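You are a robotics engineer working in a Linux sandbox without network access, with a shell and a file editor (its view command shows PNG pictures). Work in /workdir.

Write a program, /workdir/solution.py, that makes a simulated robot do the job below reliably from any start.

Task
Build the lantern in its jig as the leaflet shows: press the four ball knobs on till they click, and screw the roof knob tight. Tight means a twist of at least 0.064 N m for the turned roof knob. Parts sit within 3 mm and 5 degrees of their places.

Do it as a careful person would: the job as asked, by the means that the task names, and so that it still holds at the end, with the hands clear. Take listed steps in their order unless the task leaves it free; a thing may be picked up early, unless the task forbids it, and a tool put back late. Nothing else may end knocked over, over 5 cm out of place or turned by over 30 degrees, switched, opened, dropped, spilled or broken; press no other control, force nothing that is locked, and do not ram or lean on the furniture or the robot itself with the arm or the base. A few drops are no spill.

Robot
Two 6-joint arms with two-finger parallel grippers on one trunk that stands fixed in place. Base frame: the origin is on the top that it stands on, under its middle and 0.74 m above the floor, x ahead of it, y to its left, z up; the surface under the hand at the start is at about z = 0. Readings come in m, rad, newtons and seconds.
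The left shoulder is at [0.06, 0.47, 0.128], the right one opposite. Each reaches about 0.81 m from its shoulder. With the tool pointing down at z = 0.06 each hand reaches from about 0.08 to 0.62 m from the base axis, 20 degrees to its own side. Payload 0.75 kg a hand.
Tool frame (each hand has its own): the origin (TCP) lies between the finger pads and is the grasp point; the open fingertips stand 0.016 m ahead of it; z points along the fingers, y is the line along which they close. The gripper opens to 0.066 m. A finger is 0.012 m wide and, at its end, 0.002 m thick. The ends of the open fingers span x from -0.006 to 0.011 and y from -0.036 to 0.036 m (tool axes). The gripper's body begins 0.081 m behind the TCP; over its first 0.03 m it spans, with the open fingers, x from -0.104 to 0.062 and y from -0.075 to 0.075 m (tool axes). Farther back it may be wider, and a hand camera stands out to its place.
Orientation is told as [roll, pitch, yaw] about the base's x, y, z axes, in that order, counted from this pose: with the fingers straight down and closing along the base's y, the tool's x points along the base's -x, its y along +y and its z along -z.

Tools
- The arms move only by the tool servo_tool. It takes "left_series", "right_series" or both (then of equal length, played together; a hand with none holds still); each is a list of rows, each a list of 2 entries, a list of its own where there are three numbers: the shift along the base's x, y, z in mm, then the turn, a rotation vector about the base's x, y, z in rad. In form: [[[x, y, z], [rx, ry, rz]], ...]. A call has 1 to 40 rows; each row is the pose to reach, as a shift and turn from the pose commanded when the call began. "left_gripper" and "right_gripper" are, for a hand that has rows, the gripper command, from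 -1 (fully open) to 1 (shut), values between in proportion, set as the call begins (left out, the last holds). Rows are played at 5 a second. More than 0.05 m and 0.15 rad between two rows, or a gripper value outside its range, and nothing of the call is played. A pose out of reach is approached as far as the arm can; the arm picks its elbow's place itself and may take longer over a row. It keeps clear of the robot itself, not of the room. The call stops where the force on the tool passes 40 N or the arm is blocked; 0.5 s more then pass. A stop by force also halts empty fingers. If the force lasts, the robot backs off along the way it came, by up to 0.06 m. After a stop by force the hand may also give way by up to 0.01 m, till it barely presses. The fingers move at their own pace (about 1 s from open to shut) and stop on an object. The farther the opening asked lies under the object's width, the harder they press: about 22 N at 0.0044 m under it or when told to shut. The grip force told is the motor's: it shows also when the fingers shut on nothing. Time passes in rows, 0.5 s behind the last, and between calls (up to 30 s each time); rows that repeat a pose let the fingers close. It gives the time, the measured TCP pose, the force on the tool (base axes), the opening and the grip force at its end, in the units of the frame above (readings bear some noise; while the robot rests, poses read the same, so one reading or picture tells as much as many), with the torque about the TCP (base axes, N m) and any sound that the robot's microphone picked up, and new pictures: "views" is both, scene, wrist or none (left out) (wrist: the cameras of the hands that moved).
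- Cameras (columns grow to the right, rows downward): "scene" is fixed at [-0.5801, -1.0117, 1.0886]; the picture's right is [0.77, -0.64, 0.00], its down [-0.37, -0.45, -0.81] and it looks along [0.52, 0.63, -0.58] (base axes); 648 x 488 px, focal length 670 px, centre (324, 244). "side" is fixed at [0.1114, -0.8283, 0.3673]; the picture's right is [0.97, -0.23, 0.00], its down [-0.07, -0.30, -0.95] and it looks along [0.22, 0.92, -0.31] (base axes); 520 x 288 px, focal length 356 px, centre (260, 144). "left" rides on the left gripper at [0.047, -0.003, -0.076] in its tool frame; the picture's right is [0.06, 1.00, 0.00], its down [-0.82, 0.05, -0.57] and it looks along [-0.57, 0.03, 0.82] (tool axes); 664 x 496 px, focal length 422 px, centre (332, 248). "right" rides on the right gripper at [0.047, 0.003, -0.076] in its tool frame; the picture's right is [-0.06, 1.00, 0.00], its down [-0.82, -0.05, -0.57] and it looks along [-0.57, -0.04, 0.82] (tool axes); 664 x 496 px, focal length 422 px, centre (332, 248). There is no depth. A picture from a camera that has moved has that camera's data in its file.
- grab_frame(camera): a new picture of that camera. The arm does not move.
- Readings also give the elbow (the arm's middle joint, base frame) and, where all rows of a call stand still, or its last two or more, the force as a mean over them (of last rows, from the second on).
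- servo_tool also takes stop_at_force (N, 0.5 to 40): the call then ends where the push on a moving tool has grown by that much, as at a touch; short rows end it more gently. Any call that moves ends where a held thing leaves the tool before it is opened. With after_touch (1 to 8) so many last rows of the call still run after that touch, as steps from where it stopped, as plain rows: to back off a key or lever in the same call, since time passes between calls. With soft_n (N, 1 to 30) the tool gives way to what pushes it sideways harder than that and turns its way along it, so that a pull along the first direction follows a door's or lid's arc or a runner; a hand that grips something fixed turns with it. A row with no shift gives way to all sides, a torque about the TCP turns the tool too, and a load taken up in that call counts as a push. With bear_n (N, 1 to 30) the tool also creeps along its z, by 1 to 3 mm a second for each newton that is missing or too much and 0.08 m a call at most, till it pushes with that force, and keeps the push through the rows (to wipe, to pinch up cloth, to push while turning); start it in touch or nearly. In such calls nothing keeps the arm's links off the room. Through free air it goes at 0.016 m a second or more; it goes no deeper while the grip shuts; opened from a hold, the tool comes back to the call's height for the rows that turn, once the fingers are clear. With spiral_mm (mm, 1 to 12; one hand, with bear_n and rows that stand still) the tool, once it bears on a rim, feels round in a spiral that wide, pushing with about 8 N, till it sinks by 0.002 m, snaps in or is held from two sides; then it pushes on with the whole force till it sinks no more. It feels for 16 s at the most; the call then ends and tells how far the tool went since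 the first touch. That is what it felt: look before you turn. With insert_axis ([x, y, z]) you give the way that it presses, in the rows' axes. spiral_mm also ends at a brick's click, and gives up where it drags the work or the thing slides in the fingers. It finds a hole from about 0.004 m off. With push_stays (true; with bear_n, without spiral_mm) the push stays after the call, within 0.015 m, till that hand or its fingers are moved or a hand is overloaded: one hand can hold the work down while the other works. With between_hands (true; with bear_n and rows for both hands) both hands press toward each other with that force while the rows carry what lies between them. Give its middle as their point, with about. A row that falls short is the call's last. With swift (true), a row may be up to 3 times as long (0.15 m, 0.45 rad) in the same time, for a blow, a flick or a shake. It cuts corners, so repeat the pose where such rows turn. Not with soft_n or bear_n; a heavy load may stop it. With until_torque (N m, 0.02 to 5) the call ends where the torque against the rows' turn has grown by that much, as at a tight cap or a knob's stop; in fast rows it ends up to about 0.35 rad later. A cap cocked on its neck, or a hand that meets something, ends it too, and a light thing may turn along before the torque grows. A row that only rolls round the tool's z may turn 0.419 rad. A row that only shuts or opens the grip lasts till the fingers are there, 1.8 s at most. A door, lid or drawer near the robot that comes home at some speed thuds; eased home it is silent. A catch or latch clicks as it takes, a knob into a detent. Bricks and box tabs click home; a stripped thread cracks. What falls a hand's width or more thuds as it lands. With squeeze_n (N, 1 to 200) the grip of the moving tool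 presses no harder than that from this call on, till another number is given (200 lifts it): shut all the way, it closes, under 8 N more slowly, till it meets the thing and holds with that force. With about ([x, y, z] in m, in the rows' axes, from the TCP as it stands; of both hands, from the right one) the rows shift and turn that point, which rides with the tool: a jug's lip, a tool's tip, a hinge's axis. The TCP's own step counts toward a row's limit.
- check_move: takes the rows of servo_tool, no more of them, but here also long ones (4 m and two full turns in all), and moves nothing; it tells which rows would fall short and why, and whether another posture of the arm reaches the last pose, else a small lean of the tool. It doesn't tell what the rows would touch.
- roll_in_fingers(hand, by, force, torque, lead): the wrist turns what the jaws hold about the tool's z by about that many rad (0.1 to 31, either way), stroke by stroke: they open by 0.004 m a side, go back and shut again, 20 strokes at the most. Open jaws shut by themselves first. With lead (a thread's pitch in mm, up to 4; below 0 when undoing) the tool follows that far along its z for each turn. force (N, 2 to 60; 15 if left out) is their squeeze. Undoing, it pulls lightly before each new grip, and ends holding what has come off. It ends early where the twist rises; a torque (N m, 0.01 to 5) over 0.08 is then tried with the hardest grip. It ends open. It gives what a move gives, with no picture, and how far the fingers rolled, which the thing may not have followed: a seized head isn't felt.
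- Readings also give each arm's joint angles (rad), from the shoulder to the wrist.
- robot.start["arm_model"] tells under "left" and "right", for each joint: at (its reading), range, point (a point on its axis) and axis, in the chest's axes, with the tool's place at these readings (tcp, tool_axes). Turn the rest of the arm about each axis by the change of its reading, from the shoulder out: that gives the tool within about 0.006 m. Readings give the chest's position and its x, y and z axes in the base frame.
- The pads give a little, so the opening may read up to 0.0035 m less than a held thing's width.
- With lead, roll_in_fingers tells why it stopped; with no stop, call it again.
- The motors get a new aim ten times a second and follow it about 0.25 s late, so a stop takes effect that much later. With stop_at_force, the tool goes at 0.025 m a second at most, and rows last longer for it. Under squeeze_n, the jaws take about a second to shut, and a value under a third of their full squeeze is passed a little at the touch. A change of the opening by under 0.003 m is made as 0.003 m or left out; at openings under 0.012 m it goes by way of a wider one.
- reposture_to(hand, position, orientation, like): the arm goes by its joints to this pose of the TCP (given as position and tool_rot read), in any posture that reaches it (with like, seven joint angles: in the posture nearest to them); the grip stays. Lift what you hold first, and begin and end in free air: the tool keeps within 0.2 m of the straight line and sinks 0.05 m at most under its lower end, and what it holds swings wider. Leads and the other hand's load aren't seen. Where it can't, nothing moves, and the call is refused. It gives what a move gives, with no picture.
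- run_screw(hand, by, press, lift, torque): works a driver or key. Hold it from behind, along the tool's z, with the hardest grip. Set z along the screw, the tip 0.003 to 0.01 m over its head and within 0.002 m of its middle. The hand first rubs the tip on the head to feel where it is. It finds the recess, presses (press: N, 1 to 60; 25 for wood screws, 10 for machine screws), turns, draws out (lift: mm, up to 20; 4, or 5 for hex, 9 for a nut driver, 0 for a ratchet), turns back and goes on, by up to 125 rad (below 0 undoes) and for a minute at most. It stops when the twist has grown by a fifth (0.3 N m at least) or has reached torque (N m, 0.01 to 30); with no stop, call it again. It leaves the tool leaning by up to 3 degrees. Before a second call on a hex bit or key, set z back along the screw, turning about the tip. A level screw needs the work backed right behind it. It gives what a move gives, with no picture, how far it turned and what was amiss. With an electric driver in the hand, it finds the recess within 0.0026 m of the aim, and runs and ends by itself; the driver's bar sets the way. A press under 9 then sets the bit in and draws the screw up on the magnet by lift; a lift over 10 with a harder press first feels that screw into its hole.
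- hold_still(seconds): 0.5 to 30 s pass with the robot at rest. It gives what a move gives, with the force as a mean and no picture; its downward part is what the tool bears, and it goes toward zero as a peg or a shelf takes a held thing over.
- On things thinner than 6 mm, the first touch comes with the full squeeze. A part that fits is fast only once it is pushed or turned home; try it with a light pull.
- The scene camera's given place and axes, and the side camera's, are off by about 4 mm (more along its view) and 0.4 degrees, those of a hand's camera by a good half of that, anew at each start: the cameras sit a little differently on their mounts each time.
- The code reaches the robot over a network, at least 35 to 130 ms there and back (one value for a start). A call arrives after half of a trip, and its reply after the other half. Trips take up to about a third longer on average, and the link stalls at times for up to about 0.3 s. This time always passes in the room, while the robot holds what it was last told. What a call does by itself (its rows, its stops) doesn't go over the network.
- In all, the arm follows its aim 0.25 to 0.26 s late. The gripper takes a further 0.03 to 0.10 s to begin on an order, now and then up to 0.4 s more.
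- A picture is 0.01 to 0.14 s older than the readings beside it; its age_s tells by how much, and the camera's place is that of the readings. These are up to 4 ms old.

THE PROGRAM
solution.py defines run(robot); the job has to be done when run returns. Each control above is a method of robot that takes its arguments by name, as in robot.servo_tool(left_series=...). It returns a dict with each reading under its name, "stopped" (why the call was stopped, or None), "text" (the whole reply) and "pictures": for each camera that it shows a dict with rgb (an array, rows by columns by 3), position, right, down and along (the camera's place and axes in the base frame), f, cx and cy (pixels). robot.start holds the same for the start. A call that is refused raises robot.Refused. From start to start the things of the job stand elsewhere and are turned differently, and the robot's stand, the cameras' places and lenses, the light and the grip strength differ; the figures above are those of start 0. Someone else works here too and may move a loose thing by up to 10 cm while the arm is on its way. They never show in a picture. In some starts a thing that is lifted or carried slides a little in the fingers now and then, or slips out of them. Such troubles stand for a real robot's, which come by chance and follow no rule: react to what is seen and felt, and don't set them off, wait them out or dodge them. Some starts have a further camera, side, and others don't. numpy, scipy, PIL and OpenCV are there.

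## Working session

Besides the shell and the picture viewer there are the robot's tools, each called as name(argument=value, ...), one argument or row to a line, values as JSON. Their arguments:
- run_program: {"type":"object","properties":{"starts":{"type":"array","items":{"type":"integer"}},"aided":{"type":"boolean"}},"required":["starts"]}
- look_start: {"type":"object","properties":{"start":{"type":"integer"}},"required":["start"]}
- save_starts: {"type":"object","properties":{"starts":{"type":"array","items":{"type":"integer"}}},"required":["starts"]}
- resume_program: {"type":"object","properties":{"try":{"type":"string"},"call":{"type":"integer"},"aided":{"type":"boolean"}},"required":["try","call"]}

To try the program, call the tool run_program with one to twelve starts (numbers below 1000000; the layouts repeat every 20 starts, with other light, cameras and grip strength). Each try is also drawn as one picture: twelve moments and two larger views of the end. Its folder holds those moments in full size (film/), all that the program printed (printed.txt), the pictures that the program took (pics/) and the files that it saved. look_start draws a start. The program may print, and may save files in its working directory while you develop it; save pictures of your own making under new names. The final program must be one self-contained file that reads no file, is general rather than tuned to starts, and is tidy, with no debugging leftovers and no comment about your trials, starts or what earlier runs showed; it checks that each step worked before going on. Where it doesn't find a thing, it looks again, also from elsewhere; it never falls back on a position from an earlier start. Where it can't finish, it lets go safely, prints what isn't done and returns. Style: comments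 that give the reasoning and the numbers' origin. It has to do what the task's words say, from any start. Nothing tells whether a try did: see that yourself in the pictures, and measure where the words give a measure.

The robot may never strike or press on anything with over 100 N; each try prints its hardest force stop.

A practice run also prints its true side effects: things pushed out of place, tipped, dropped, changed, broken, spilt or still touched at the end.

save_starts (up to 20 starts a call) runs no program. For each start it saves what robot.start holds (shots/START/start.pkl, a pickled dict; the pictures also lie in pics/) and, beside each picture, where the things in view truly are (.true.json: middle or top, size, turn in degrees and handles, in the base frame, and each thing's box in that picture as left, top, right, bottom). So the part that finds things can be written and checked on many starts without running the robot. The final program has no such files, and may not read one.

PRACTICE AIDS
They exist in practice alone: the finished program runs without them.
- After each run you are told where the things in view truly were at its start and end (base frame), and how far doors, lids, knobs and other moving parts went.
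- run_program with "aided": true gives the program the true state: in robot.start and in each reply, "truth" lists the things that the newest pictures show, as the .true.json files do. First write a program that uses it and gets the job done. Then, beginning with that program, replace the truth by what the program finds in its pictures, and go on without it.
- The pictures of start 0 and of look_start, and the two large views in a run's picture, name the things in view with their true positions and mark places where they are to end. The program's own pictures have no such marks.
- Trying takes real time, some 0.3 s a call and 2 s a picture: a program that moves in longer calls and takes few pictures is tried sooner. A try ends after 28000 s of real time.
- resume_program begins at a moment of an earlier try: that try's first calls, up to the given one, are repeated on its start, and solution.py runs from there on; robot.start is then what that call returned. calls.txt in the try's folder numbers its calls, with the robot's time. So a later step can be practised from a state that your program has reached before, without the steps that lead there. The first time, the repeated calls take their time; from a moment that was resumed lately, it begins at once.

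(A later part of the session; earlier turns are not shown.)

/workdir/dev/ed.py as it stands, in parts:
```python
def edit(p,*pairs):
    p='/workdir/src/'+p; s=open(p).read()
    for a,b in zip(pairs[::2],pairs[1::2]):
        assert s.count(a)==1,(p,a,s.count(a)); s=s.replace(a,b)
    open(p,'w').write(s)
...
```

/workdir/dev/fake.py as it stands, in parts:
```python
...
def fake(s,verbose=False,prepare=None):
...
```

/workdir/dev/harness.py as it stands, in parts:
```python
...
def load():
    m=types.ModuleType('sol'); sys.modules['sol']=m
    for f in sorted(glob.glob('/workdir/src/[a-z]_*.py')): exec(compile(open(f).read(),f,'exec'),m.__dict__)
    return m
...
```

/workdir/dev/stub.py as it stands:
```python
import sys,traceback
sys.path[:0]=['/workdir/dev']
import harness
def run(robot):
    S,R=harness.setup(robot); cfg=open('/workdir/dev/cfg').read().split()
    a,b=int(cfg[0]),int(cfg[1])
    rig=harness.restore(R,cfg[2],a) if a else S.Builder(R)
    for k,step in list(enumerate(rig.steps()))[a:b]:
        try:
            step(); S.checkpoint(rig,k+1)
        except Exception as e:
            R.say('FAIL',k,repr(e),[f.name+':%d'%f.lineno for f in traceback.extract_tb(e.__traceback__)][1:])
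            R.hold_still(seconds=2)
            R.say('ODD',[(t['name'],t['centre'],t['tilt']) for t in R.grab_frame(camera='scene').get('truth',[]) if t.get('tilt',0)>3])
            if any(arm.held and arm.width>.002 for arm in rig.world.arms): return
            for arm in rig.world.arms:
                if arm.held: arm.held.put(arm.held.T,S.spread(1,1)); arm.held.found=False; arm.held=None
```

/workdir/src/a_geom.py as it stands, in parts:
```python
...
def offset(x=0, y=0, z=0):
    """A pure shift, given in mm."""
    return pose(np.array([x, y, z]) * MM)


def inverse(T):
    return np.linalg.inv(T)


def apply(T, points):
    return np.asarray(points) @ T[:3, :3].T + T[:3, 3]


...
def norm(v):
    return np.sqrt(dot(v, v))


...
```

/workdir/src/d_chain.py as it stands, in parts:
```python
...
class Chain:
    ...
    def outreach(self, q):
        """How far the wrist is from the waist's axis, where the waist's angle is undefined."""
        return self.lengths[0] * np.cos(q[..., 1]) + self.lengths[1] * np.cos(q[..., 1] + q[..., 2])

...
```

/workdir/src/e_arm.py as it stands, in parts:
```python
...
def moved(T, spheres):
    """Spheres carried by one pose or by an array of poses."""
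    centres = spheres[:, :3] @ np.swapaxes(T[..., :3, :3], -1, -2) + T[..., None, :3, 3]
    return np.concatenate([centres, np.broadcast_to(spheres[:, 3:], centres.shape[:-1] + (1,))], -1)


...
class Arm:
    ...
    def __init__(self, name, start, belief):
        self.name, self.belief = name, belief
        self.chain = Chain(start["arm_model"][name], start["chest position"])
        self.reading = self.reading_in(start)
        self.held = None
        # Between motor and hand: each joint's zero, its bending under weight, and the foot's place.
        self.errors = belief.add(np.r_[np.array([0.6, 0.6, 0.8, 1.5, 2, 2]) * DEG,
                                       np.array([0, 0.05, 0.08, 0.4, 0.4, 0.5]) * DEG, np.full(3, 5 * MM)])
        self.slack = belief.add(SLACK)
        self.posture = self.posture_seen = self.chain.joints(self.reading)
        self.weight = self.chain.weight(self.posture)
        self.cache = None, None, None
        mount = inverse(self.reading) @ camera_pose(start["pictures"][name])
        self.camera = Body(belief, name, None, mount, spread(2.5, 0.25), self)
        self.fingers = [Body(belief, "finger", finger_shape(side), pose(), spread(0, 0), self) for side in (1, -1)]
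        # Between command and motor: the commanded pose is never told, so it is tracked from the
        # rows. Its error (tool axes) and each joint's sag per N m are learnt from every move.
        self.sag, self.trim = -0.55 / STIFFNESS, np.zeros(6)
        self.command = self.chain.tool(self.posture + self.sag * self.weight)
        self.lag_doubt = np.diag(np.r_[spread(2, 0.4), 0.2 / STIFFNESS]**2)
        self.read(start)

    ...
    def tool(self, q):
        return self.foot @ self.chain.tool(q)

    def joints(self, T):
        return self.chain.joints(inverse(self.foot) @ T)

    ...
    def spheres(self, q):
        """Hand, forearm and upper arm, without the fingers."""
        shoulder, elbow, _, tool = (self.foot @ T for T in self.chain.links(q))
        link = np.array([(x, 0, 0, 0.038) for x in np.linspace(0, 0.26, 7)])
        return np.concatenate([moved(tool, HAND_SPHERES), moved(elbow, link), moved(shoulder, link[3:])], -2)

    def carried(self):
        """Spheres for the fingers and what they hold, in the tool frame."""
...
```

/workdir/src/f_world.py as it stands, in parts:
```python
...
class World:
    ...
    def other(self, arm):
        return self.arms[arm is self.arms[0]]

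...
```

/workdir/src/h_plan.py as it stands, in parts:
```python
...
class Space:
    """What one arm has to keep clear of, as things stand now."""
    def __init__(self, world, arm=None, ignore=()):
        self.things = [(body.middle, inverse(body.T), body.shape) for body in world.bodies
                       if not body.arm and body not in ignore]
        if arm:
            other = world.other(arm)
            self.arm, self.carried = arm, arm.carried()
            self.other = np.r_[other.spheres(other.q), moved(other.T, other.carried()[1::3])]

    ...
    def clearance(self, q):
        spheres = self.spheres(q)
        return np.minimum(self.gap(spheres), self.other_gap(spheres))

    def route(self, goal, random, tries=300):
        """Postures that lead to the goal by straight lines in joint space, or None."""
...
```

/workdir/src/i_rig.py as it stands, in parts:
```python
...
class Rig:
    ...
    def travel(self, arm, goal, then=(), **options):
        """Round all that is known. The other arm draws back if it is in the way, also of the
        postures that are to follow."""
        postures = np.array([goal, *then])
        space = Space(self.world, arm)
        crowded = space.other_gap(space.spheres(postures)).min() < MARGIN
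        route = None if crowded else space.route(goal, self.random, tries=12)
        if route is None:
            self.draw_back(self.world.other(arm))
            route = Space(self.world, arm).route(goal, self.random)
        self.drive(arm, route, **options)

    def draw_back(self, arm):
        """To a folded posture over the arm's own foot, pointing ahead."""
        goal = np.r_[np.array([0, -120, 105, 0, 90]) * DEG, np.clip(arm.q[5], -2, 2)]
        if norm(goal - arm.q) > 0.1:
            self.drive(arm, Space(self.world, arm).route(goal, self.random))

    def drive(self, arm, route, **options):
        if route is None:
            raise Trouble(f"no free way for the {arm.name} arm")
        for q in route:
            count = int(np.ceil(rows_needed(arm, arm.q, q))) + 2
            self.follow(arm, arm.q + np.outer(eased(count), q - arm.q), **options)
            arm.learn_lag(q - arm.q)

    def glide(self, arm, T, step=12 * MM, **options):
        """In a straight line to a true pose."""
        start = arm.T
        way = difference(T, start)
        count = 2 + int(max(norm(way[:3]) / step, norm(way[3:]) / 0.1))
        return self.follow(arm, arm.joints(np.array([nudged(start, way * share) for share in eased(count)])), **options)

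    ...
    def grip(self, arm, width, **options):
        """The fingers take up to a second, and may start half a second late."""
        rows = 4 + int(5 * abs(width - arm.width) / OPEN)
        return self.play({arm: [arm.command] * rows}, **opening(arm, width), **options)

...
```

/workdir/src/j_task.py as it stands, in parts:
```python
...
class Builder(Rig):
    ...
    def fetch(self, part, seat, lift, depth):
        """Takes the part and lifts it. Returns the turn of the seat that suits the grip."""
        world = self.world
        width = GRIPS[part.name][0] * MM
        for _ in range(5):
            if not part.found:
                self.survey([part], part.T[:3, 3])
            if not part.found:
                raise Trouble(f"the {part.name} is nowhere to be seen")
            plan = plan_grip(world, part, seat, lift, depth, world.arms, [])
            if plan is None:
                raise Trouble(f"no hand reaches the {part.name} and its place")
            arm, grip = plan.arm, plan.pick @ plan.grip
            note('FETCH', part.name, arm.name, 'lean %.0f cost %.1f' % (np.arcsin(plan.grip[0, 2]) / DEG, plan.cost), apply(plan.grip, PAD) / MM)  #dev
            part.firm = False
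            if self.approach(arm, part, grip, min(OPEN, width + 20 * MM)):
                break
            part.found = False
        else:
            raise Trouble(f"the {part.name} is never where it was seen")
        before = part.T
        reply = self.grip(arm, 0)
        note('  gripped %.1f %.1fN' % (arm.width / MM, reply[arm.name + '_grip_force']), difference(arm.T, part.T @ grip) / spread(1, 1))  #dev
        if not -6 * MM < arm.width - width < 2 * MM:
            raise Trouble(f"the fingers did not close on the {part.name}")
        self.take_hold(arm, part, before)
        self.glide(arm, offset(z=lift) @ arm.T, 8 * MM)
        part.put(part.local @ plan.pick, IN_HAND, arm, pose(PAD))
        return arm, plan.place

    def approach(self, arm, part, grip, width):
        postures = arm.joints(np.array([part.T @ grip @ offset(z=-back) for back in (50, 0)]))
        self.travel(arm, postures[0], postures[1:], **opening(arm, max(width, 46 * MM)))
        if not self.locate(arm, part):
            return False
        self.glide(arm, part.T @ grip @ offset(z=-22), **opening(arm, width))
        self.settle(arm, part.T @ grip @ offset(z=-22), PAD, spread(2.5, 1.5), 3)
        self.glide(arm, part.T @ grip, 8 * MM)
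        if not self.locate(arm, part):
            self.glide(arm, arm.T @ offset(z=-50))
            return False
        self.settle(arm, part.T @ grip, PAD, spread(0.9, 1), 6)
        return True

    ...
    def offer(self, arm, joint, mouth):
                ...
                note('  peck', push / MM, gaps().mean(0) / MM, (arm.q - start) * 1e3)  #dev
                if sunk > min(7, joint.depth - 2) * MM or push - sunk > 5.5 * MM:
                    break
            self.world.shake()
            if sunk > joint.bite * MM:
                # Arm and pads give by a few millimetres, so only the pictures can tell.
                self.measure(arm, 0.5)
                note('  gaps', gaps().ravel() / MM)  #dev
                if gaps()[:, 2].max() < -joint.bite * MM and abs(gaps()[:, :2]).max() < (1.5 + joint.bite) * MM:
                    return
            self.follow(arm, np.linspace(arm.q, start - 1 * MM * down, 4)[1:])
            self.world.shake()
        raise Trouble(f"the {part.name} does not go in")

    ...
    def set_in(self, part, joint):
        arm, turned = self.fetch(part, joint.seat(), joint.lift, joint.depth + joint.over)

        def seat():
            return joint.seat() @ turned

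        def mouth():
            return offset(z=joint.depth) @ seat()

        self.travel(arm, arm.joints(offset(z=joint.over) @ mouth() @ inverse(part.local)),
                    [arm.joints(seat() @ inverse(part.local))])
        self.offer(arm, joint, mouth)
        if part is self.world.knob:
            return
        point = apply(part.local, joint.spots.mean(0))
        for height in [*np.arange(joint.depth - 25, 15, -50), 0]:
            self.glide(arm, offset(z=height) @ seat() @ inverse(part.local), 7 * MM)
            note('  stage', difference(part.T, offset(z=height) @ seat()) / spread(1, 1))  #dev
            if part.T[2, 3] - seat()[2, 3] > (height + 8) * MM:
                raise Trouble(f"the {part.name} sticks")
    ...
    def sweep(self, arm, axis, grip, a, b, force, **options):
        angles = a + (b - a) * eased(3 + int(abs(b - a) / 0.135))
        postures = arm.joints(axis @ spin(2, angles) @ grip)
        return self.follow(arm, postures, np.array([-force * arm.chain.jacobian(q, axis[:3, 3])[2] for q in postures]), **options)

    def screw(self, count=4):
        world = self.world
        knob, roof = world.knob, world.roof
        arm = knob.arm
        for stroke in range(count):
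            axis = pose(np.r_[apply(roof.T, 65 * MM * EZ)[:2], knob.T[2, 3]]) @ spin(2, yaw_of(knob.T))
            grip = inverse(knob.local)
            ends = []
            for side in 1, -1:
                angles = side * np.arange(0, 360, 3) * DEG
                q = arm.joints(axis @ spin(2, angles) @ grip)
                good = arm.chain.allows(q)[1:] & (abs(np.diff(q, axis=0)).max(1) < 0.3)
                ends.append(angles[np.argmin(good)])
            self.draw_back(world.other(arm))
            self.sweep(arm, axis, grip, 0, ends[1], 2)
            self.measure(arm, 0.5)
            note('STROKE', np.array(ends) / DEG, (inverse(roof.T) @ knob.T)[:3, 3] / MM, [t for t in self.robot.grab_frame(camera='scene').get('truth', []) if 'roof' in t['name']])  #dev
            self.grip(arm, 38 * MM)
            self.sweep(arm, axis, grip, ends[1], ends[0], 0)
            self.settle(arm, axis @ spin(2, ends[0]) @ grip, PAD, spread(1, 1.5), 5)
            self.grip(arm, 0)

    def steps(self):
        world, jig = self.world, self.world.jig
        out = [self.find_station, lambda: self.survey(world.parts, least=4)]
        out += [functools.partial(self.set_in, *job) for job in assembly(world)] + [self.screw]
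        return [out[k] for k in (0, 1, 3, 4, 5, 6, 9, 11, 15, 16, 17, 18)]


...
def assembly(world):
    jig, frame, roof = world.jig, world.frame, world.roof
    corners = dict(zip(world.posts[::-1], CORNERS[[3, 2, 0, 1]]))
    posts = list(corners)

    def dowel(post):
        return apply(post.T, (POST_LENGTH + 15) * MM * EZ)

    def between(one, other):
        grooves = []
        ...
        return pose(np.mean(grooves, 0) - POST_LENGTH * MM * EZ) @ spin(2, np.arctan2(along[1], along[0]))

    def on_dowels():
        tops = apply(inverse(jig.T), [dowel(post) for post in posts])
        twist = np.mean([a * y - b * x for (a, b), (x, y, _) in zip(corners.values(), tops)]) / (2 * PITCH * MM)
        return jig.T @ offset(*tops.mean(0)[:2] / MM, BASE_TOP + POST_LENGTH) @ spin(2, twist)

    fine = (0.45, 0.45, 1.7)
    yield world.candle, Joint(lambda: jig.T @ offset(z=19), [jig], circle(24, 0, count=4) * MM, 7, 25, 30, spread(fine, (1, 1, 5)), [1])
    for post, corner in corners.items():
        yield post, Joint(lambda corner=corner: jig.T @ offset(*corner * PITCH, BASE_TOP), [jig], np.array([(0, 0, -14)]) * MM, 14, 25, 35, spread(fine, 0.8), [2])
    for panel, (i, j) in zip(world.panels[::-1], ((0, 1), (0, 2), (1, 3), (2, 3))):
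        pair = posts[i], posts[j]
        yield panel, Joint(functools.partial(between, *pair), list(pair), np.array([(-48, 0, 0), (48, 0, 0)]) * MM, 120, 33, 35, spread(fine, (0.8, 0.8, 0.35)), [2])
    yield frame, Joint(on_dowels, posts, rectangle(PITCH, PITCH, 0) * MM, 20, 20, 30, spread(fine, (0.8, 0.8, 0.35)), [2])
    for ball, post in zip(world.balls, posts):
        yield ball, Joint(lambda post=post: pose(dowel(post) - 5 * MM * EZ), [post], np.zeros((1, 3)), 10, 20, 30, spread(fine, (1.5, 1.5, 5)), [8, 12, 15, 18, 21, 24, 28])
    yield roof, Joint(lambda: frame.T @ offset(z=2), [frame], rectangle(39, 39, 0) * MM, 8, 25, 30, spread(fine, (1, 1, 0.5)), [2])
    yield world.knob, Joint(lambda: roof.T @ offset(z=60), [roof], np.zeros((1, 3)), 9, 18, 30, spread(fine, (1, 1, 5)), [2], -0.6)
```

```bash
cd /workdir && cat dev/harness.py dev/fake.py dev/ed.py dev/log.sh dev/lib.py dev/t6.py dev/mont.py; ls runs; df -h . | tail -1
```

```text
"""Development harness: builds the program from src/, logs calls, saves overlays."""
import glob,sys,types,pickle,time,os,re
import numpy as np, cv2
def load():
    m=types.ModuleType('sol'); sys.modules['sol']=m
    for f in sorted(glob.glob('/workdir/src/[a-z]_*.py')): exec(compile(open(f).read(),f,'exec'),m.__dict__)
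    return m
class Logged:
    def __init__(s,robot):
        s._r=robot; s.start=robot.start; s.Refused=robot.Refused; s.n=0; s.f=open('calls.pkl','wb'); s.clock=robot.start['clock']; s.log=open('log.txt','w',buffering=1)
        s.dump('start',{},robot.start)
    def dump(s,name,k,r):
        r=dict(r); r['pictures']={c:{**p,'rgb':cv2.imencode('.jpg',p['rgb'],[1,96,cv2.IMWRITE_JPEG_SAMPLING_FACTOR,cv2.IMWRITE_JPEG_SAMPLING_FACTOR_444])[1]} for c,p in r.get('pictures',{}).items()}
        pickle.dump((name,k,r),s.f); s.f.flush()
    def say(s,*a): print('%d/%.0f'%(s.n,s.clock),*a,file=s.log)
    def __getattr__(s,name):
        def f(**k):
            r=getattr(s._r,name)(**k); s.n+=1; s.clock=r.get('clock',s.clock); s.dump(name,k,r)
            if r.get('stopped'): s.say('STOPPED',r['stopped'])
            extra=[l for l in r['text'].splitlines() if not re.match(r'(clock|left|right|chest)',l)]
            if extra: s.say('TEXT',extra)
            return r
        return f
def calls(d):
    f=open(f'/workdir/runs/{d}/calls.pkl','rb')
    while True:
        try: n,k,r=pickle.load(f)
        except Exception: return
        for p in r['pictures'].values(): p['rgb']=cv2.imdecode(p['rgb'],1)
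        yield n,k,r
def draw(view,outlines,text):
    im=view.rgb[...,::-1].copy()
    for l in outlines:
        if l.view is view:
            ok=(abs(l.misses)<1)&(l.trust>.25) if hasattr(l,'found') else np.ones(len(l))
            for p,k in zip(l.pixels,ok): cv2.circle(im,tuple(np.int32(p*16)),11,(0,255,0) if k else (0,0,255),-1,cv2.LINE_AA,4)
    cv2.putText(im,str(text),(5,18),0,0.55,(0,255,255),2); return im
def setup(robot):
    S=load(); R=Logged(robot); np.set_printoptions(suppress=True,precision=1,floatmode='fixed',linewidth=200); os.makedirs('o',exist_ok=True)
    S.note=R.say
    def snap(tag,fit,extra=()):
        for v in fit.views: cv2.imwrite('o/%04d_%s_%s.jpg'%(R.n,v.camera.name[0],tag),draw(v,list(v.marks)+fit.outlines+list(extra),'%d %s %s'%(R.n,v.camera.name,tag)))
    S.snap=snap
    def checkpoint(rig,k):
        r=rig.robot; rig.robot=None; pickle.dump((R.n,rig),open('ck%s.pkl'%k,'wb')); rig.robot=r; R.say('CHECKPOINT',k,'cpu %.0f'%time.process_time())
    S.checkpoint=checkpoint
    return S,R
def restore(R,d,k):
    n,rig=pickle.load(open(f'/workdir/runs/{d}/ck{k}.pkl','rb')); rig.robot=R; R.n=n; open('first','w').write(str(n))
    for a in rig.world.arms: a.read(R.start)
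    return rig
class Done(BaseException): pass
class Replay:
    """Feeds recorded replies to the program, whatever it asks for."""
    class Refused(Exception): pass
    def __init__(s,d,first,stop=10**9):
        s.it=calls(d); s.start=next(s.it)[2]; s.stop=stop
        s.n=int(open(f'/workdir/runs/{d}/first').read()) if os.path.exists(f'/workdir/runs/{d}/first') else 0
        while s.n<first: s.last=next(s.it)[2]; s.n+=1
    def __getattr__(s,name):
        def f(**k):
            if s.n>=s.stop: raise Done
            try: _,s.args,s.last=next(s.it)
            except StopIteration: raise Done
            s.n+=1; return s.last
        return f
def replay(d,k,stop=10**9,ckdir=None,quiet=False,keep=None):
    """Runs the steps from checkpoint k on recorded replies; gives S, rig, robot, and the frames' locals at the stop."""
    S=load(); np.set_printoptions(suppress=True,precision=1,floatmode='fixed',linewidth=200)
    if k:
        n,rig=pickle.load(open(f'/workdir/runs/{ckdir or d}/ck{k}.pkl','rb')); R=rig.robot=Replay(d,n,stop)
    else:
        R=Replay(d,0,stop); rig=S.Builder(R)
    if not quiet: S.note=lambda *a:print(R.n,*a)
    os.makedirs('/workdir/v/o',exist_ok=True)
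    def snap(tag,fit,extra=()):
        S.last_fit=fit
        if keep is not None: keep.append((R.n,tag,*pickle.loads(pickle.dumps((rig.world,fit.views)))))
        for v in fit.views: cv2.imwrite('/workdir/v/o/%04d_%s_%s.jpg'%(R.n,v.camera.name[0],tag),draw(v,list(v.marks)+fit.outlines+list(extra),'%d %s %s'%(R.n,v.camera.name,tag)))
    S.snap=snap; L={}
    try:
        for step in list(rig.steps())[k:]: step()
    except BaseException as e:
        import traceback
        if not isinstance(e,Done): traceback.print_exc()
        tb=e.__traceback__
        while tb: L[tb.tb_frame.f_code.co_name]=tb.tb_frame.f_locals; tb=tb.tb_next
    return S,rig,R,L
"""Runs the program's planning on a perfect, blind robot."""
import sys; sys.path[:0]=['/workdir/dev']
import harness,pickle,numpy as np,time,traceback,types
from lib import BB,truth_of
def fake(s,verbose=False,prepare=None):
    S=harness.load(); st=pickle.load(open(f'/workdir/shots/{s}/start.pkl','rb'))
    class Robot:
        start=st; clock=0; n=0; pics=0
        class Refused(Exception): pass
        def grab_frame(s,**k): return {}
        def servo_tool(s,**k):
            r=dict(st,stopped=None,heard='snap'); s.n+=1
            for a in W.arms:
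                rows=k.get(a.name+'_series'); T=a.reading; w=a.width
                if rows:
                    X=np.array([[0]*6]+[x+y for x,y in rows]); assert len(rows)<=40
                    assert S.norm(np.diff(X[:,:3],axis=0)).max()<50
                    T=S.nudged(a.command,np.r_[X[-1,:3]*1e-3,X[-1,3:]]); n=len(rows)
                    if a.name+'_gripper' in k:
                        w=.033*(1-k[a.name+'_gripper'])
                        if w<1e-3: w=S.GRIPS[min((p for p in W.parts if p.found and p.name in S.GRIPS),key=lambda p:(S.norm(S.moved(p.T,p.shape.filling)[:,:3]-S.apply(a.T,S.PAD))).min()).name][0]*1e-3-5e-4
                r[a.name+'_position']=T[:3,3]; r[a.name+'_tool_rot']=S.Rotation.from_matrix(T[:3,:3]@S.DOWN.T).as_euler('xyz'); r[a.name+'_grip_width']=w
            s.clock+=.2*n+.6; return r
    R=Robot(); rig=S.Builder(R); W=rig.world; S.STIFFNESS=S.STIFFNESS*1e3
    for a in W.arms: a.sag*=0; a.command=a.reading; a.learn_lag=lambda s:None
    log=[]; S.note=lambda *a:(log.append(a),verbose and print('%d/%.0f'%(R.n,R.clock),*a)); S.told=lambda *a:None
    for b in W.landmarks+[W.leaflet]: b.pivot=S.offset(*BB[s])@b.pivot
    try: W.leaflet.pivot=pickle.load(open('/workdir/dev/leaflets.pkl','rb'))[s]
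    except Exception: W.leaflet.pivot=S.offset(50)@W.leaflet.pivot
    for n,xy in truth_of(s):
        p=next((p for p in W.parts if p.name==n and not p.found),None)
        if p: p.put(S.pose(np.r_[xy,0]),S.STANDING); p.found=True
    for i,p in enumerate(p for p in W.parts if not p.found): p.put(S.offset(BB[s][0]-150,BB[s][1]+60+45*i),S.STANDING); p.found=True
    def look(*arms): R.clock+=.8; R.n+=1; R.pics+=len(arms); return types.SimpleNamespace(seek=lambda *a,**k:True,views=[],add=lambda *a:[])
    rig.look=look
    if prepare: prepare(S,rig)
    t=time.time()
    try:
        for step in list(rig.steps())[2:]: step()
        out='ok'
    except Exception as e: out='FAIL %r %s'%(e,[f.name+':%d'%f.lineno for f in traceback.extract_tb(e.__traceback__)][1:])
    print(s,BB[s],'sim %.0f calls %d pics %d cpu %.0f'%(R.clock,R.n,R.pics,time.time()-t),' '.join(a[1][:3]+':'+a[2][0]+a[3].replace('lean ','').replace(' cost ','/') for a in log if a[0]=='FETCH'),out)
    return S,rig
if __name__=='__main__':
    for s in sys.argv[1:]: fake(int(s.strip('v')),s.endswith('v'))
def edit(p,*pairs):
    p='/workdir/src/'+p; s=open(p).read()
    for a,b in zip(pairs[::2],pairs[1::2]):
        assert s.count(a)==1,(p,a,s.count(a)); s=s.replace(a,b)
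    open(p,'w').write(s)
def between(p,a,b,new):
    p='/workdir/src/'+p; s=open(p).read(); i=s.index(a); j=s.index(b,i+1) if b else len(s)
    open(p,'w').write(s[:i]+new+s[j:])
#!/bin/bash
# usage: log.sh [dir] ; prints the newest log
d=${1:-$(ls -d /workdir/runs/* | tail -1)}; [ -d "$d" ] || d=/workdir/runs/$d
sed -E 's/ +/ /g; s/\[ /[/g' $d/log.txt | cut -c1-${W:-260}
import glob,pickle,sys,time,os
sys.path[:0]=['/workdir/dev']
for _f in sorted(glob.glob('/workdir/src/[a-z]_*.py')): exec(compile(open(_f).read(),_f,'exec'))
from mont import mont
np.set_printoptions(suppress=True,linewidth=200,precision=2)
def rpose(r,h): return pose(r[h+'_position'],Rotation.from_euler('xyz',r[h+'_tool_rot']).as_matrix()@DOWN)
BB={s:(320,10) for s in range(20)}; BB.update({3:(320,60),15:(320,60),5:(270,-40),6:(270,110),12:(270,110)}); BB.update({s:(320,-40) for s in (4,8,9,13,19)})
def draw(view,outlines,z=1,box=None,text=None):
    im=view.rgb[...,::-1]; o=np.zeros(2)
    if box is not None:
        o=np.array(box[:2],float); im=cv2.warpAffine(im,np.array([[1,0,-o[0]],[0,1,-o[1]]]),tuple(box[2:]))
    im=cv2.resize(im,None,fx=z,fy=z,interpolation=cv2.INTER_CUBIC)
    for l in outlines:
        if l.view is view:
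            ok=(abs(l.misses)<1)&(l.trust>.25) if hasattr(l,'found') else np.ones(len(l))
            for p,k in zip(l.pixels,ok): cv2.circle(im,tuple(np.int32(((p-o+.5)*z-.5)*16)),14,(0,255,0) if k else (0,0,255),-1,cv2.LINE_AA,4)
    if text is not None: cv2.putText(im,str(text),(5,18),0,0.55,(0,255,255),2)
    return im
def move_station(W,S):
    for b in [W.jig,*W.racks,*W.posts,*W.panels,W.frame]: b.pivot=S@b.pivot
def fit_dims(make,names,groups,hid,init=None,reaches=(6,5,4,3,3,2,2),free=(0,1,5),quiet=False):
    """groups: list of (T0,[views]); fits keyword dims of make() and each group's pose."""
    import inspect
    P={k:v.default for k,v in inspect.signature(make).parameters.items()}; P.update(init or {})
    bel=groups[0][1][0].camera.belief; bodies=[Body(bel,'x',make(**P),T,spread(0,0)) for T,_ in groups]; nf=len(free)
    for reach in reaches:
        A=[];Y=[];Wt=[];outs=[]; sh=make(**P); alts=[make(**{**P,k:P[k]+1e-3}) for k in names]
        for gi,(b,(_,views)) in enumerate(zip(bodies,groups)):
            b.shape=sh; back=inverse(b.T)
            for v in views:
                o=Outline(v,b,lambda e,p,a,s:hid(v)(e,p,a,s)|sh.hides(apply(back,e),apply(back,p)))
                if len(o)<4: continue
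                o.predict(); o.scan(reach); o.choose(); outs.append(o)
                eye=apply(back,v.T[:3,3]); E=sh.edges_from(eye)[:,0]; idx=norm(E[None]-o.points[:,None]).argmin(1)
                J=np.zeros((len(o),len(names)+nf*len(groups)))
                for j,a in enumerate(alts):
                    E2=a.edges_from(eye)[:,0]; i2=idx if len(E2)==len(E) else norm(E2[None]-o.points[:,None]).argmin(1)
                    J[:,j]=np.clip(dot(v.project(apply(b.T,E2[i2]))-o.pixels,o.normals)/1e-3,-20,20)
                for j,f in enumerate(free): J[:,len(names)+nf*gi+j]=dot(v.project(apply(nudged(b.T,np.eye(6)[f]*spread(1,1)*1e-3),o.points))-o.pixels,o.normals)/1e-3
                A.append(J);Y.append(o.misses);Wt.append(o.trust/(1+(o.misses/(reach/3))**2)**2)
        A=np.vstack(A);Y=np.concatenate(Y);Wt=np.concatenate(Wt); C=np.linalg.inv(A.T*Wt@A+np.eye(A.shape[1])*.3); d=C@(A.T@(Wt*Y))
        for j,k in enumerate(names): P[k]+=d[j]
        for gi,b in enumerate(bodies):
            s=np.zeros(6); s[list(free)]=d[len(names)+nf*gi:][:nf]; b.put(nudged(b.T,s*spread(1,1)),spread(0,0))
    print(make.__name__,{k:'%.2f(%.2f)'%(P[k],C[j,j]**.5*.5) for j,k in enumerate(names)},'agree %.2f'%agreement(outs),'' if quiet else [b.T[:3,3]/MM for b in bodies])
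    return outs
def crops(outs,size=400):
    ims=[]
    for o in outs:
        c=(o.pixels.min(0)+o.pixels.max(0))/2; r=int(np.ptp(o.pixels,axis=0).max()*.6+6)
        ims.append(draw(o.view,[o],size/(2*r),(int(c[0]-r),int(c[1]-r),2*r,2*r)))
    return ims
import json,harness
NAMES={'ball knob':'ball knob','tin roof':'roof','pillar candle':'candle','turned roof knob':'roof knob'}
def truth_of(s):
    T={}
    for c in('scene','side','left','right'):
        for t in json.load(open(f'/workdir/shots/{s%20}/pics/000_{c}.true.json'))['things']:
            if t['name'] in NAMES: T[(NAMES[t['name']],t['centre'][0],t['centre'][1])]=1
    return [(n,np.array([x,y])) for n,x,y in T]
def groups_of(keep,pick,least=60,maxd=0.36):
    """pick(world) -> bodies. Gives groups and hid for fit_dims."""
    G=[];H={}; sc=Belief()
    for n,tag,W,views in keep:
        hidden=W.occluders()
        for p in pick(W):
            vs=[]
            for v in views:
                if norm(p.middle-v.T[:3,3])<maxd and len(Outline(v,p,hidden))>least:
                    c=copy.copy(v); c.camera=Body(sc,'c',None,v.T,spread(0,0)); vs.append(c)
                    H[id(c)]=lambda e,pt,a,s,hidden=hidden,p=p,arm=v.camera.arm:hidden(e,pt,arm,s,through=[p])
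            if vs: G.append((p.T,vs))
    return G,lambda v:H[id(v)]
from lib import *
def world_of(s):
    st=pickle.load(open(f'/workdir/shots/{s}/start.pkl','rb')); W=World(st); M=offset(*BB[s])
    for b in W.landmarks+[W.leaflet]: b.pivot=M@b.pivot
    for n,xy in truth_of(s):
        p=next((p for p in W.parts if p.name==n and not p.found),None)
        if p: p.put(pose(np.r_[xy,0]),STANDING); p.found=True
    return W
if __name__=='__main__':
  for s in 0,3,4,5,6:
    W=world_of(s); print('layout',s,BB[s])
    for part,j in assembly(W):
        if part.name=='panel':
            out=[]
            for cand in W.panels:
                for arm in W.arms:
                    pl=None if cand.built else plan_grip(W,cand,j.seat(),j.lift,j.depth+j.over,[arm],[])
                    out.append('%s%3.0f/%.1f/x%.0f'%(arm.name[0],np.arcsin(pl.grip[0,2])/DEG,pl.cost,apply(pl.grip,PAD)[0]/MM) if pl else '-')
            print(out)
        part.put(j.seat(),spread(0,0)); part.built=part.found=True
import sys,cv2,numpy as np,os
def mont(files,out,cols=3,size=(664,496),lab=True):
    ims=[]
    for f in files:
        i=cv2.imread(f) if isinstance(f,str) else f
        i=cv2.resize(i,size,interpolation=cv2.INTER_AREA if size[0]<i.shape[1] else cv2.INTER_CUBIC)
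        if isinstance(f,str) and lab: cv2.putText(i,os.path.basename(f)[:-4],(5,size[1]-8),0,0.6,(0,255,255),2)
        ims.append(i)
    while len(ims)%cols: ims.append(ims[0]*0)
    cv2.imwrite(out,np.vstack([np.hstack(ims[k:k+cols]) for k in range(0,len(ims),cols)]))
if __name__=='__main__':
    cols=int(sys.argv[1]); w=int(sys.argv[2])
    mont(sys.argv[3:],'/workdir/v/a.jpg',cols,(w,w*496//664))
002_start2
003_start0
004_start0
004_start1
004_start5
004_start8
005_start0
006_start0
007_start0
008_start0
009_start0
010_start0
011_start0
012_start0
012_start1
013_start0
014_start0
015_start0
015_start3
015_start4
015_start5
/dev/vda        252G  2.0G   80G   3% /
```

```bash
cd /workdir && export OMP_NUM_THREADS=1 OPENBLAS_NUM_THREADS=1 && cat > dev/t7.py <<'E'
import sys; sys.path[:0]=['/workdir/dev']
import fake,numpy as np
np.set_printoptions(suppress=True,precision=2,linewidth=200)
S,rig=fake.fake(6)
W=rig.world
for a in W.arms: print(a.name,a.q/S.DEG,a.T[:3,3],a.chain.outreach(a.q),a.chain.low/S.DEG,a.chain.high/S.DEG, S.Space(W,a).clearance(a.q))
import pickle
for s in range(20):
    st=pickle.load(open(f'/workdir/shots/{s}/start.pkl','rb')); W=S.World(st)
    print(s,[(a.T[:3,3].round(2).tolist(),round(float(a.chain.outreach(a.q)),3)) for a in W.arms], list(st['pictures']))
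E
python3 dev/t7.py
```

```text
6 (270, 110) sim 242 calls 126 pics 50 cpu 9 pos:l10/0.2 pos:l5/0.2 pos:l5/0.1 pos:l5/0.1 pan:l10/0.3 fra:l15/0.3 FAIL Trouble('no free way for the right arm') ['set_in:215', 'fetch:84', 'approach:101', 'travel:66', 'draw_back:74', 'drive:78']
left [-64.09 -79.62  87.4   -4.54  73.25  26.88] [0.21 0.12 0.19] 0.3524264819799787 [-167.   -174.79   20.   -166.99   16.   -167.04] [167.   -16.79 158.8  167.01 117.95 166.96] -0.004987820417071985
right [ 86.9  -67.99  81.45 -31.66  27.11 154.55] [0.14 0.09 0.22] 0.40639735323489756 [-167.   -174.78   20.   -167.     16.   -166.95] [167.   -16.78 158.78 167.   117.97 167.05] -0.008627127511827641
0 [([0.36, 0.21, 0.22], 0.4), ([0.34, -0.09, 0.22], 0.478)] ['scene', 'right', 'left', 'side']
1 [([0.29, 0.2, 0.3], 0.353), ([0.28, -0.08, 0.26], 0.451)] ['scene', 'right', 'left', 'side']
2 [([0.35, 0.3, 0.24], 0.338), ([0.35, -0.05, 0.22], 0.51)] ['scene', 'right', 'left', 'side']
3 [([0.29, 0.2, 0.27], 0.357), ([0.35, -0.03, 0.22], 0.53)] ['scene', 'right', 'left', 'side']
4 [([0.34, 0.1, 0.22], 0.469), ([0.32, -0.15, 0.22], 0.419)] ['scene', 'right', 'left', 'side']
5 [([0.34, 0.07, 0.22], 0.491), ([0.29, -0.2, 0.29], 0.36)] ['scene', 'right', 'left', 'side']
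6 [([0.34, 0.41, 0.32], 0.293), ([0.4, -0.47, 0.2], 0.338)] ['scene', 'right', 'left', 'side']
7 [([0.34, 0.09, 0.22], 0.473), ([0.29, -0.2, 0.31], 0.354)] ['scene', 'right', 'left', 'side']
8 [([0.35, 0.06, 0.22], 0.5), ([0.35, -0.22, 0.22], 0.385)] ['scene', 'right', 'left', 'side']
9 [([0.34, 0.1, 0.22], 0.461), ([0.37, -0.2, 0.22], 0.411)] ['scene', 'right', 'left', 'side']
10 [([0.33, 0.12, 0.22], 0.445), ([0.33, -0.13, 0.22], 0.435)] ['scene', 'right', 'left', 'side']
11 [([0.36, 0.2, 0.22], 0.408), ([0.33, -0.13, 0.22], 0.436)] ['scene', 'right', 'left', 'side']
12 [([0.31, 0.36, 0.33], 0.275), ([0.4, -0.47, 0.2], 0.338)] ['scene', 'right', 'left', 'side']
13 [([0.34, 0.09, 0.22], 0.472), ([0.37, -0.19, 0.22], 0.425)] ['scene', 'right', 'left', 'side']
14 [([0.37, 0.19, 0.22], 0.426), ([0.33, -0.12, 0.22], 0.443)] ['scene', 'right', 'left', 'side']
15 [([0.35, 0.26, 0.22], 0.362), ([0.34, -0.08, 0.22], 0.485)] ['scene', 'right', 'left', 'side']
16 [([0.4, 0.3, 0.22], 0.38), ([0.35, -0.05, 0.22], 0.518)] ['scene', 'right', 'left', 'side']
17 [([0.31, 0.18, 0.25], 0.386), ([0.35, -0.05, 0.22], 0.514)] ['scene', 'right', 'left', 'side']
18 [([0.36, 0.21, 0.22], 0.405), ([0.34, -0.09, 0.22], 0.477)] ['scene', 'right', 'left', 'side']
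19 [([0.32, 0.14, 0.24], 0.428), ([0.27, -0.11, 0.27], 0.422)] ['scene', 'right', 'left', 'side']
```

View /workdir/start0/pics/000_scene.png

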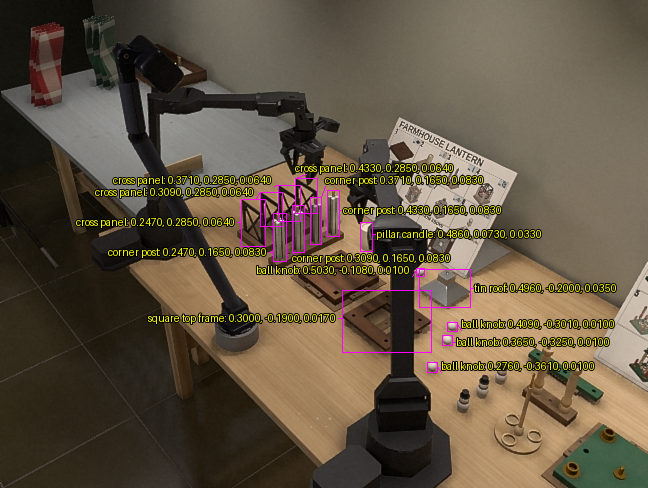

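```bash
cd /workdir && export OMP_NUM_THREADS=1 OPENBLAS_NUM_THREADS=1 && cat > /tmp/e.py <<'E'
import sys; sys.path[:0]=['/workdir/dev']
from ed import *
edit('e_arm.py','''        self.held = None
        # Between motor''','''        self.held = None
        self.claim = []                 # postures it is about to take, which the other arm leaves free
        # Between motor''')
edit('h_plan.py','''            self.other = np.r_[other.spheres(other.q), moved(other.T, other.carried()[1::3])]''',
'''            self.other = np.vstack([np.r_[other.spheres(q), moved(other.tool(q), other.carried()[1::3])]
                                    for q in [other.q, *other.claim]])''')
edit('i_rig.py','''        if route is None:
            self.draw_back(self.world.other(arm))
            route''','''        if route is None:
            if not self.draw_back(self.world.other(arm)):
                self.draw_back(arm)
                self.draw_back(self.world.other(arm))
            route''',
'''        if norm(goal - arm.q) > 0.1:
            self.drive(arm, Space(self.world, arm).route(goal, self.random))
''','''        route = Space(self.world, arm).route(goal, self.random) if norm(goal - arm.q) > 0.1 else []
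        self.drive(arm, route or [])
        return route is not None
''')
edit('j_task.py','''        self.travel(arm, arm.joints(offset(z=joint.over) @ mouth() @ inverse(part.local)),
                    [arm.joints(seat() @ inverse(part.local))])
''','''        home = seat() @ inverse(part.local)
        postures = arm.joints(np.array([offset(z=z) @ home for z in np.linspace(joint.over + joint.depth, 0, 2 + joint.depth // 40)]
                                       + [home @ offset(z=-50)]))
        self.travel(arm, postures[0], postures[1:])
        arm.claim = postures
''','''        self.glide(arm, arm.T @ offset(z=-50))

    def set_in''','''        self.glide(arm, arm.T @ offset(z=-50))
        arm.claim = []

    def set_in''',
'(1.5 + joint.bite) * MM','2.8 * MM',
'jig, frame, roof = world.jig, world.frame, world.roof','base, frame, roof = world.base, world.frame, world.roof',
'tops = apply(inverse(jig.T)','tops = apply(inverse(base.T)','return jig.T @ offset(*tops','return base.T @ offset(*tops',
'jig.T @ offset(z=19), [jig]','base.T @ offset(z=19), [base]','jig.T @ offset(*corner * PITCH, BASE_TOP), [jig]','base.T @ offset(*corner * PITCH, BASE_TOP), [base]',
'''            self.sweep(arm, axis, grip, 0, ends[1], 2)
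''','''            self.grip(arm, 0, squeeze_n=6)
            self.sweep(arm, axis, grip, 0, ends[1], 3)
''','def screw(self, count=4)','def screw(self, count=3)',
'''            self.grip(arm, 0)

    def steps''','''
    def steps''')
E
python3 /tmp/e.py; sed -i 's/if arm.held: arm.held.put/arm.claim=[]\n                if arm.held: arm.held.put/' dev/stub.py; cp dev/stub.py solution.py; (python3 dev/fake.py 0 1 2 3 4 5 6 7 8 9 > /tmp/f1 & python3 dev/fake.py 10 11 12 13 14 15 16 17 18 19 >/tmp/f2; wait); cat /tmp/f1 /tmp/f2
```

```text
0 (320, 10) sim 516 calls 252 pics 94 cpu 17 pos:l30/0.7 pos:l15/0.4 pos:l10/0.2 pos:l5/0.1 pan:l-20/0.6 fra:r-15/0.4 bal:r-25/1.0 roo:r25/0.6 roo:l-20/1.2 ok
1 (320, 10) sim 525 calls 244 pics 94 cpu 16 pos:l30/0.7 pos:l15/0.4 pos:l10/0.3 pos:l5/0.1 pan:l-20/0.6 fra:r-15/0.4 bal:r-25/1.0 roo:r20/0.6 roo:l20/1.0 ok
2 (320, 10) sim 521 calls 246 pics 94 cpu 19 pos:l30/0.7 pos:l15/0.4 pos:l10/0.3 pos:l5/0.1 pan:l-20/0.6 fra:r-15/0.4 bal:l-10/0.6 roo:r25/0.5 roo:l20/1.2 ok
3 (320, 60) sim 521 calls 247 pics 94 cpu 16 pos:l20/0.4 pos:l10/0.2 pos:l10/0.2 pos:l5/0.1 pan:l15/0.4 fra:r20/0.7 bal:l25/1.2 roo:r30/0.9 roo:l15/0.9 ok
4 (320, -40) sim 469 calls 238 pics 94 cpu 18 pos:l35/1.3 pos:l25/0.6 pos:l15/0.4 pos:l10/0.2 pan:l-30/0.9 fra:r10/0.3 bal:r-15/0.8 roo:r15/0.4 roo:r-20/1.0 ok
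5 (270, -40) sim 529 calls 252 pics 94 cpu 19 pos:l30/0.9 pos:l20/0.5 pos:l10/0.3 pos:l10/0.2 pan:l25/0.8 fra:r10/0.3 bal:r10/0.6 roo:r15/0.3 roo:r10/0.9 ok
6 (270, 110) sim 535 calls 251 pics 94 cpu 18 pos:l10/0.2 pos:l5/0.2 pos:l5/0.1 pos:l5/0.1 pan:l10/0.3 fra:l15/0.3 bal:r40/1.7 roo:r35/1.1 roo:l5/0.7 ok
7 (320, 10) sim 498 calls 246 pics 94 cpu 20 pos:l30/0.7 pos:l15/0.4 pos:l10/0.3 pos:l5/0.1 pan:l-20/0.6 fra:r-15/0.4 bal:r-25/1.0 roo:r25/0.6 roo:r-25/1.0 ok
8 (320, -40) sim 481 calls 243 pics 94 cpu 16 pos:l35/1.3 pos:l25/0.6 pos:l15/0.4 pos:l10/0.2 pan:l-30/0.9 fra:r10/0.3 bal:r15/0.7 roo:r15/0.4 roo:r-20/0.9 ok
9 (320, -40) sim 479 calls 241 pics 94 cpu 17 pos:l35/1.3 pos:l25/0.6 pos:l15/0.4 pos:l10/0.2 pan:l-30/0.9 fra:r10/0.3 bal:r15/0.7 roo:r15/0.4 roo:r-15/0.9 ok
10 (320, 10) sim 495 calls 244 pics 94 cpu 17 pos:l30/0.7 pos:l15/0.4 pos:l10/0.2 pos:l5/0.1 pan:l-20/0.6 fra:r10/0.4 bal:r-25/1.0 roo:r25/0.6 roo:r-25/1.1 ok
11 (320, 10) sim 501 calls 244 pics 94 cpu 16 pos:l30/0.7 pos:l15/0.4 pos:l10/0.3 pos:l5/0.1 pan:l-20/0.6 fra:r-15/0.4 bal:r20/0.9 roo:r25/0.6 roo:l20/1.1 ok
12 (270, 110) sim 522 calls 248 pics 94 cpu 16 pos:l10/0.2 pos:l5/0.2 pos:l5/0.1 pos:l5/0.1 pan:l10/0.3 fra:l15/0.3 bal:l30/1.5 roo:r35/1.1 roo:l10/0.7 ok
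13 (320, -40) sim 485 calls 246 pics 94 cpu 16 pos:l35/1.3 pos:l25/0.6 pos:l15/0.4 pos:l10/0.2 pan:l-30/0.9 fra:r10/0.3 bal:r15/0.8 roo:r20/0.4 roo:r-20/0.9 ok
14 (320, 10) sim 518 calls 253 pics 94 cpu 18 pos:l30/0.7 pos:l15/0.4 pos:l10/0.3 pos:l5/0.1 pan:l-20/0.6 fra:r10/0.4 bal:r-30/1.4 roo:r25/0.5 roo:r-25/1.2 ok
15 (320, 60) sim 494 calls 243 pics 94 cpu 17 pos:l20/0.4 pos:l10/0.2 pos:l10/0.2 pos:l5/0.1 pan:l15/0.4 fra:r20/0.7 bal:r30/1.4 roo:r30/0.9 roo:l-15/0.9 ok
16 (320, 10) sim 519 calls 242 pics 94 cpu 18 pos:l30/0.7 pos:l15/0.4 pos:l10/0.3 pos:l5/0.1 pan:l-20/0.6 fra:r-15/0.4 bal:l-20/1.0 roo:r25/0.6 roo:l25/1.3 ok
17 (320, 10) sim 519 calls 246 pics 94 cpu 21 pos:l30/0.7 pos:l15/0.4 pos:l10/0.3 pos:l5/0.1 pan:l-20/0.6 fra:r-15/0.4 bal:r-20/1.4 roo:r25/0.5 roo:l-20/1.1 ok
18 (320, 10) sim 490 calls 238 pics 94 cpu 19 pos:l30/0.7 pos:l15/0.4 pos:l10/0.3 pos:l5/0.1 pan:l-20/0.6 fra:r-15/0.4 bal:r-25/1.0 roo:r25/0.5 roo:l-30/1.3 ok
19 (320, -40) sim 485 calls 242 pics 94 cpu 18 pos:l35/1.3 pos:l25/0.6 pos:l15/0.4 pos:l10/0.2 pan:l-30/0.9 fra:r10/0.3 bal:r-15/0.7 roo:r15/0.4 roo:l-30/1.4 ok
```

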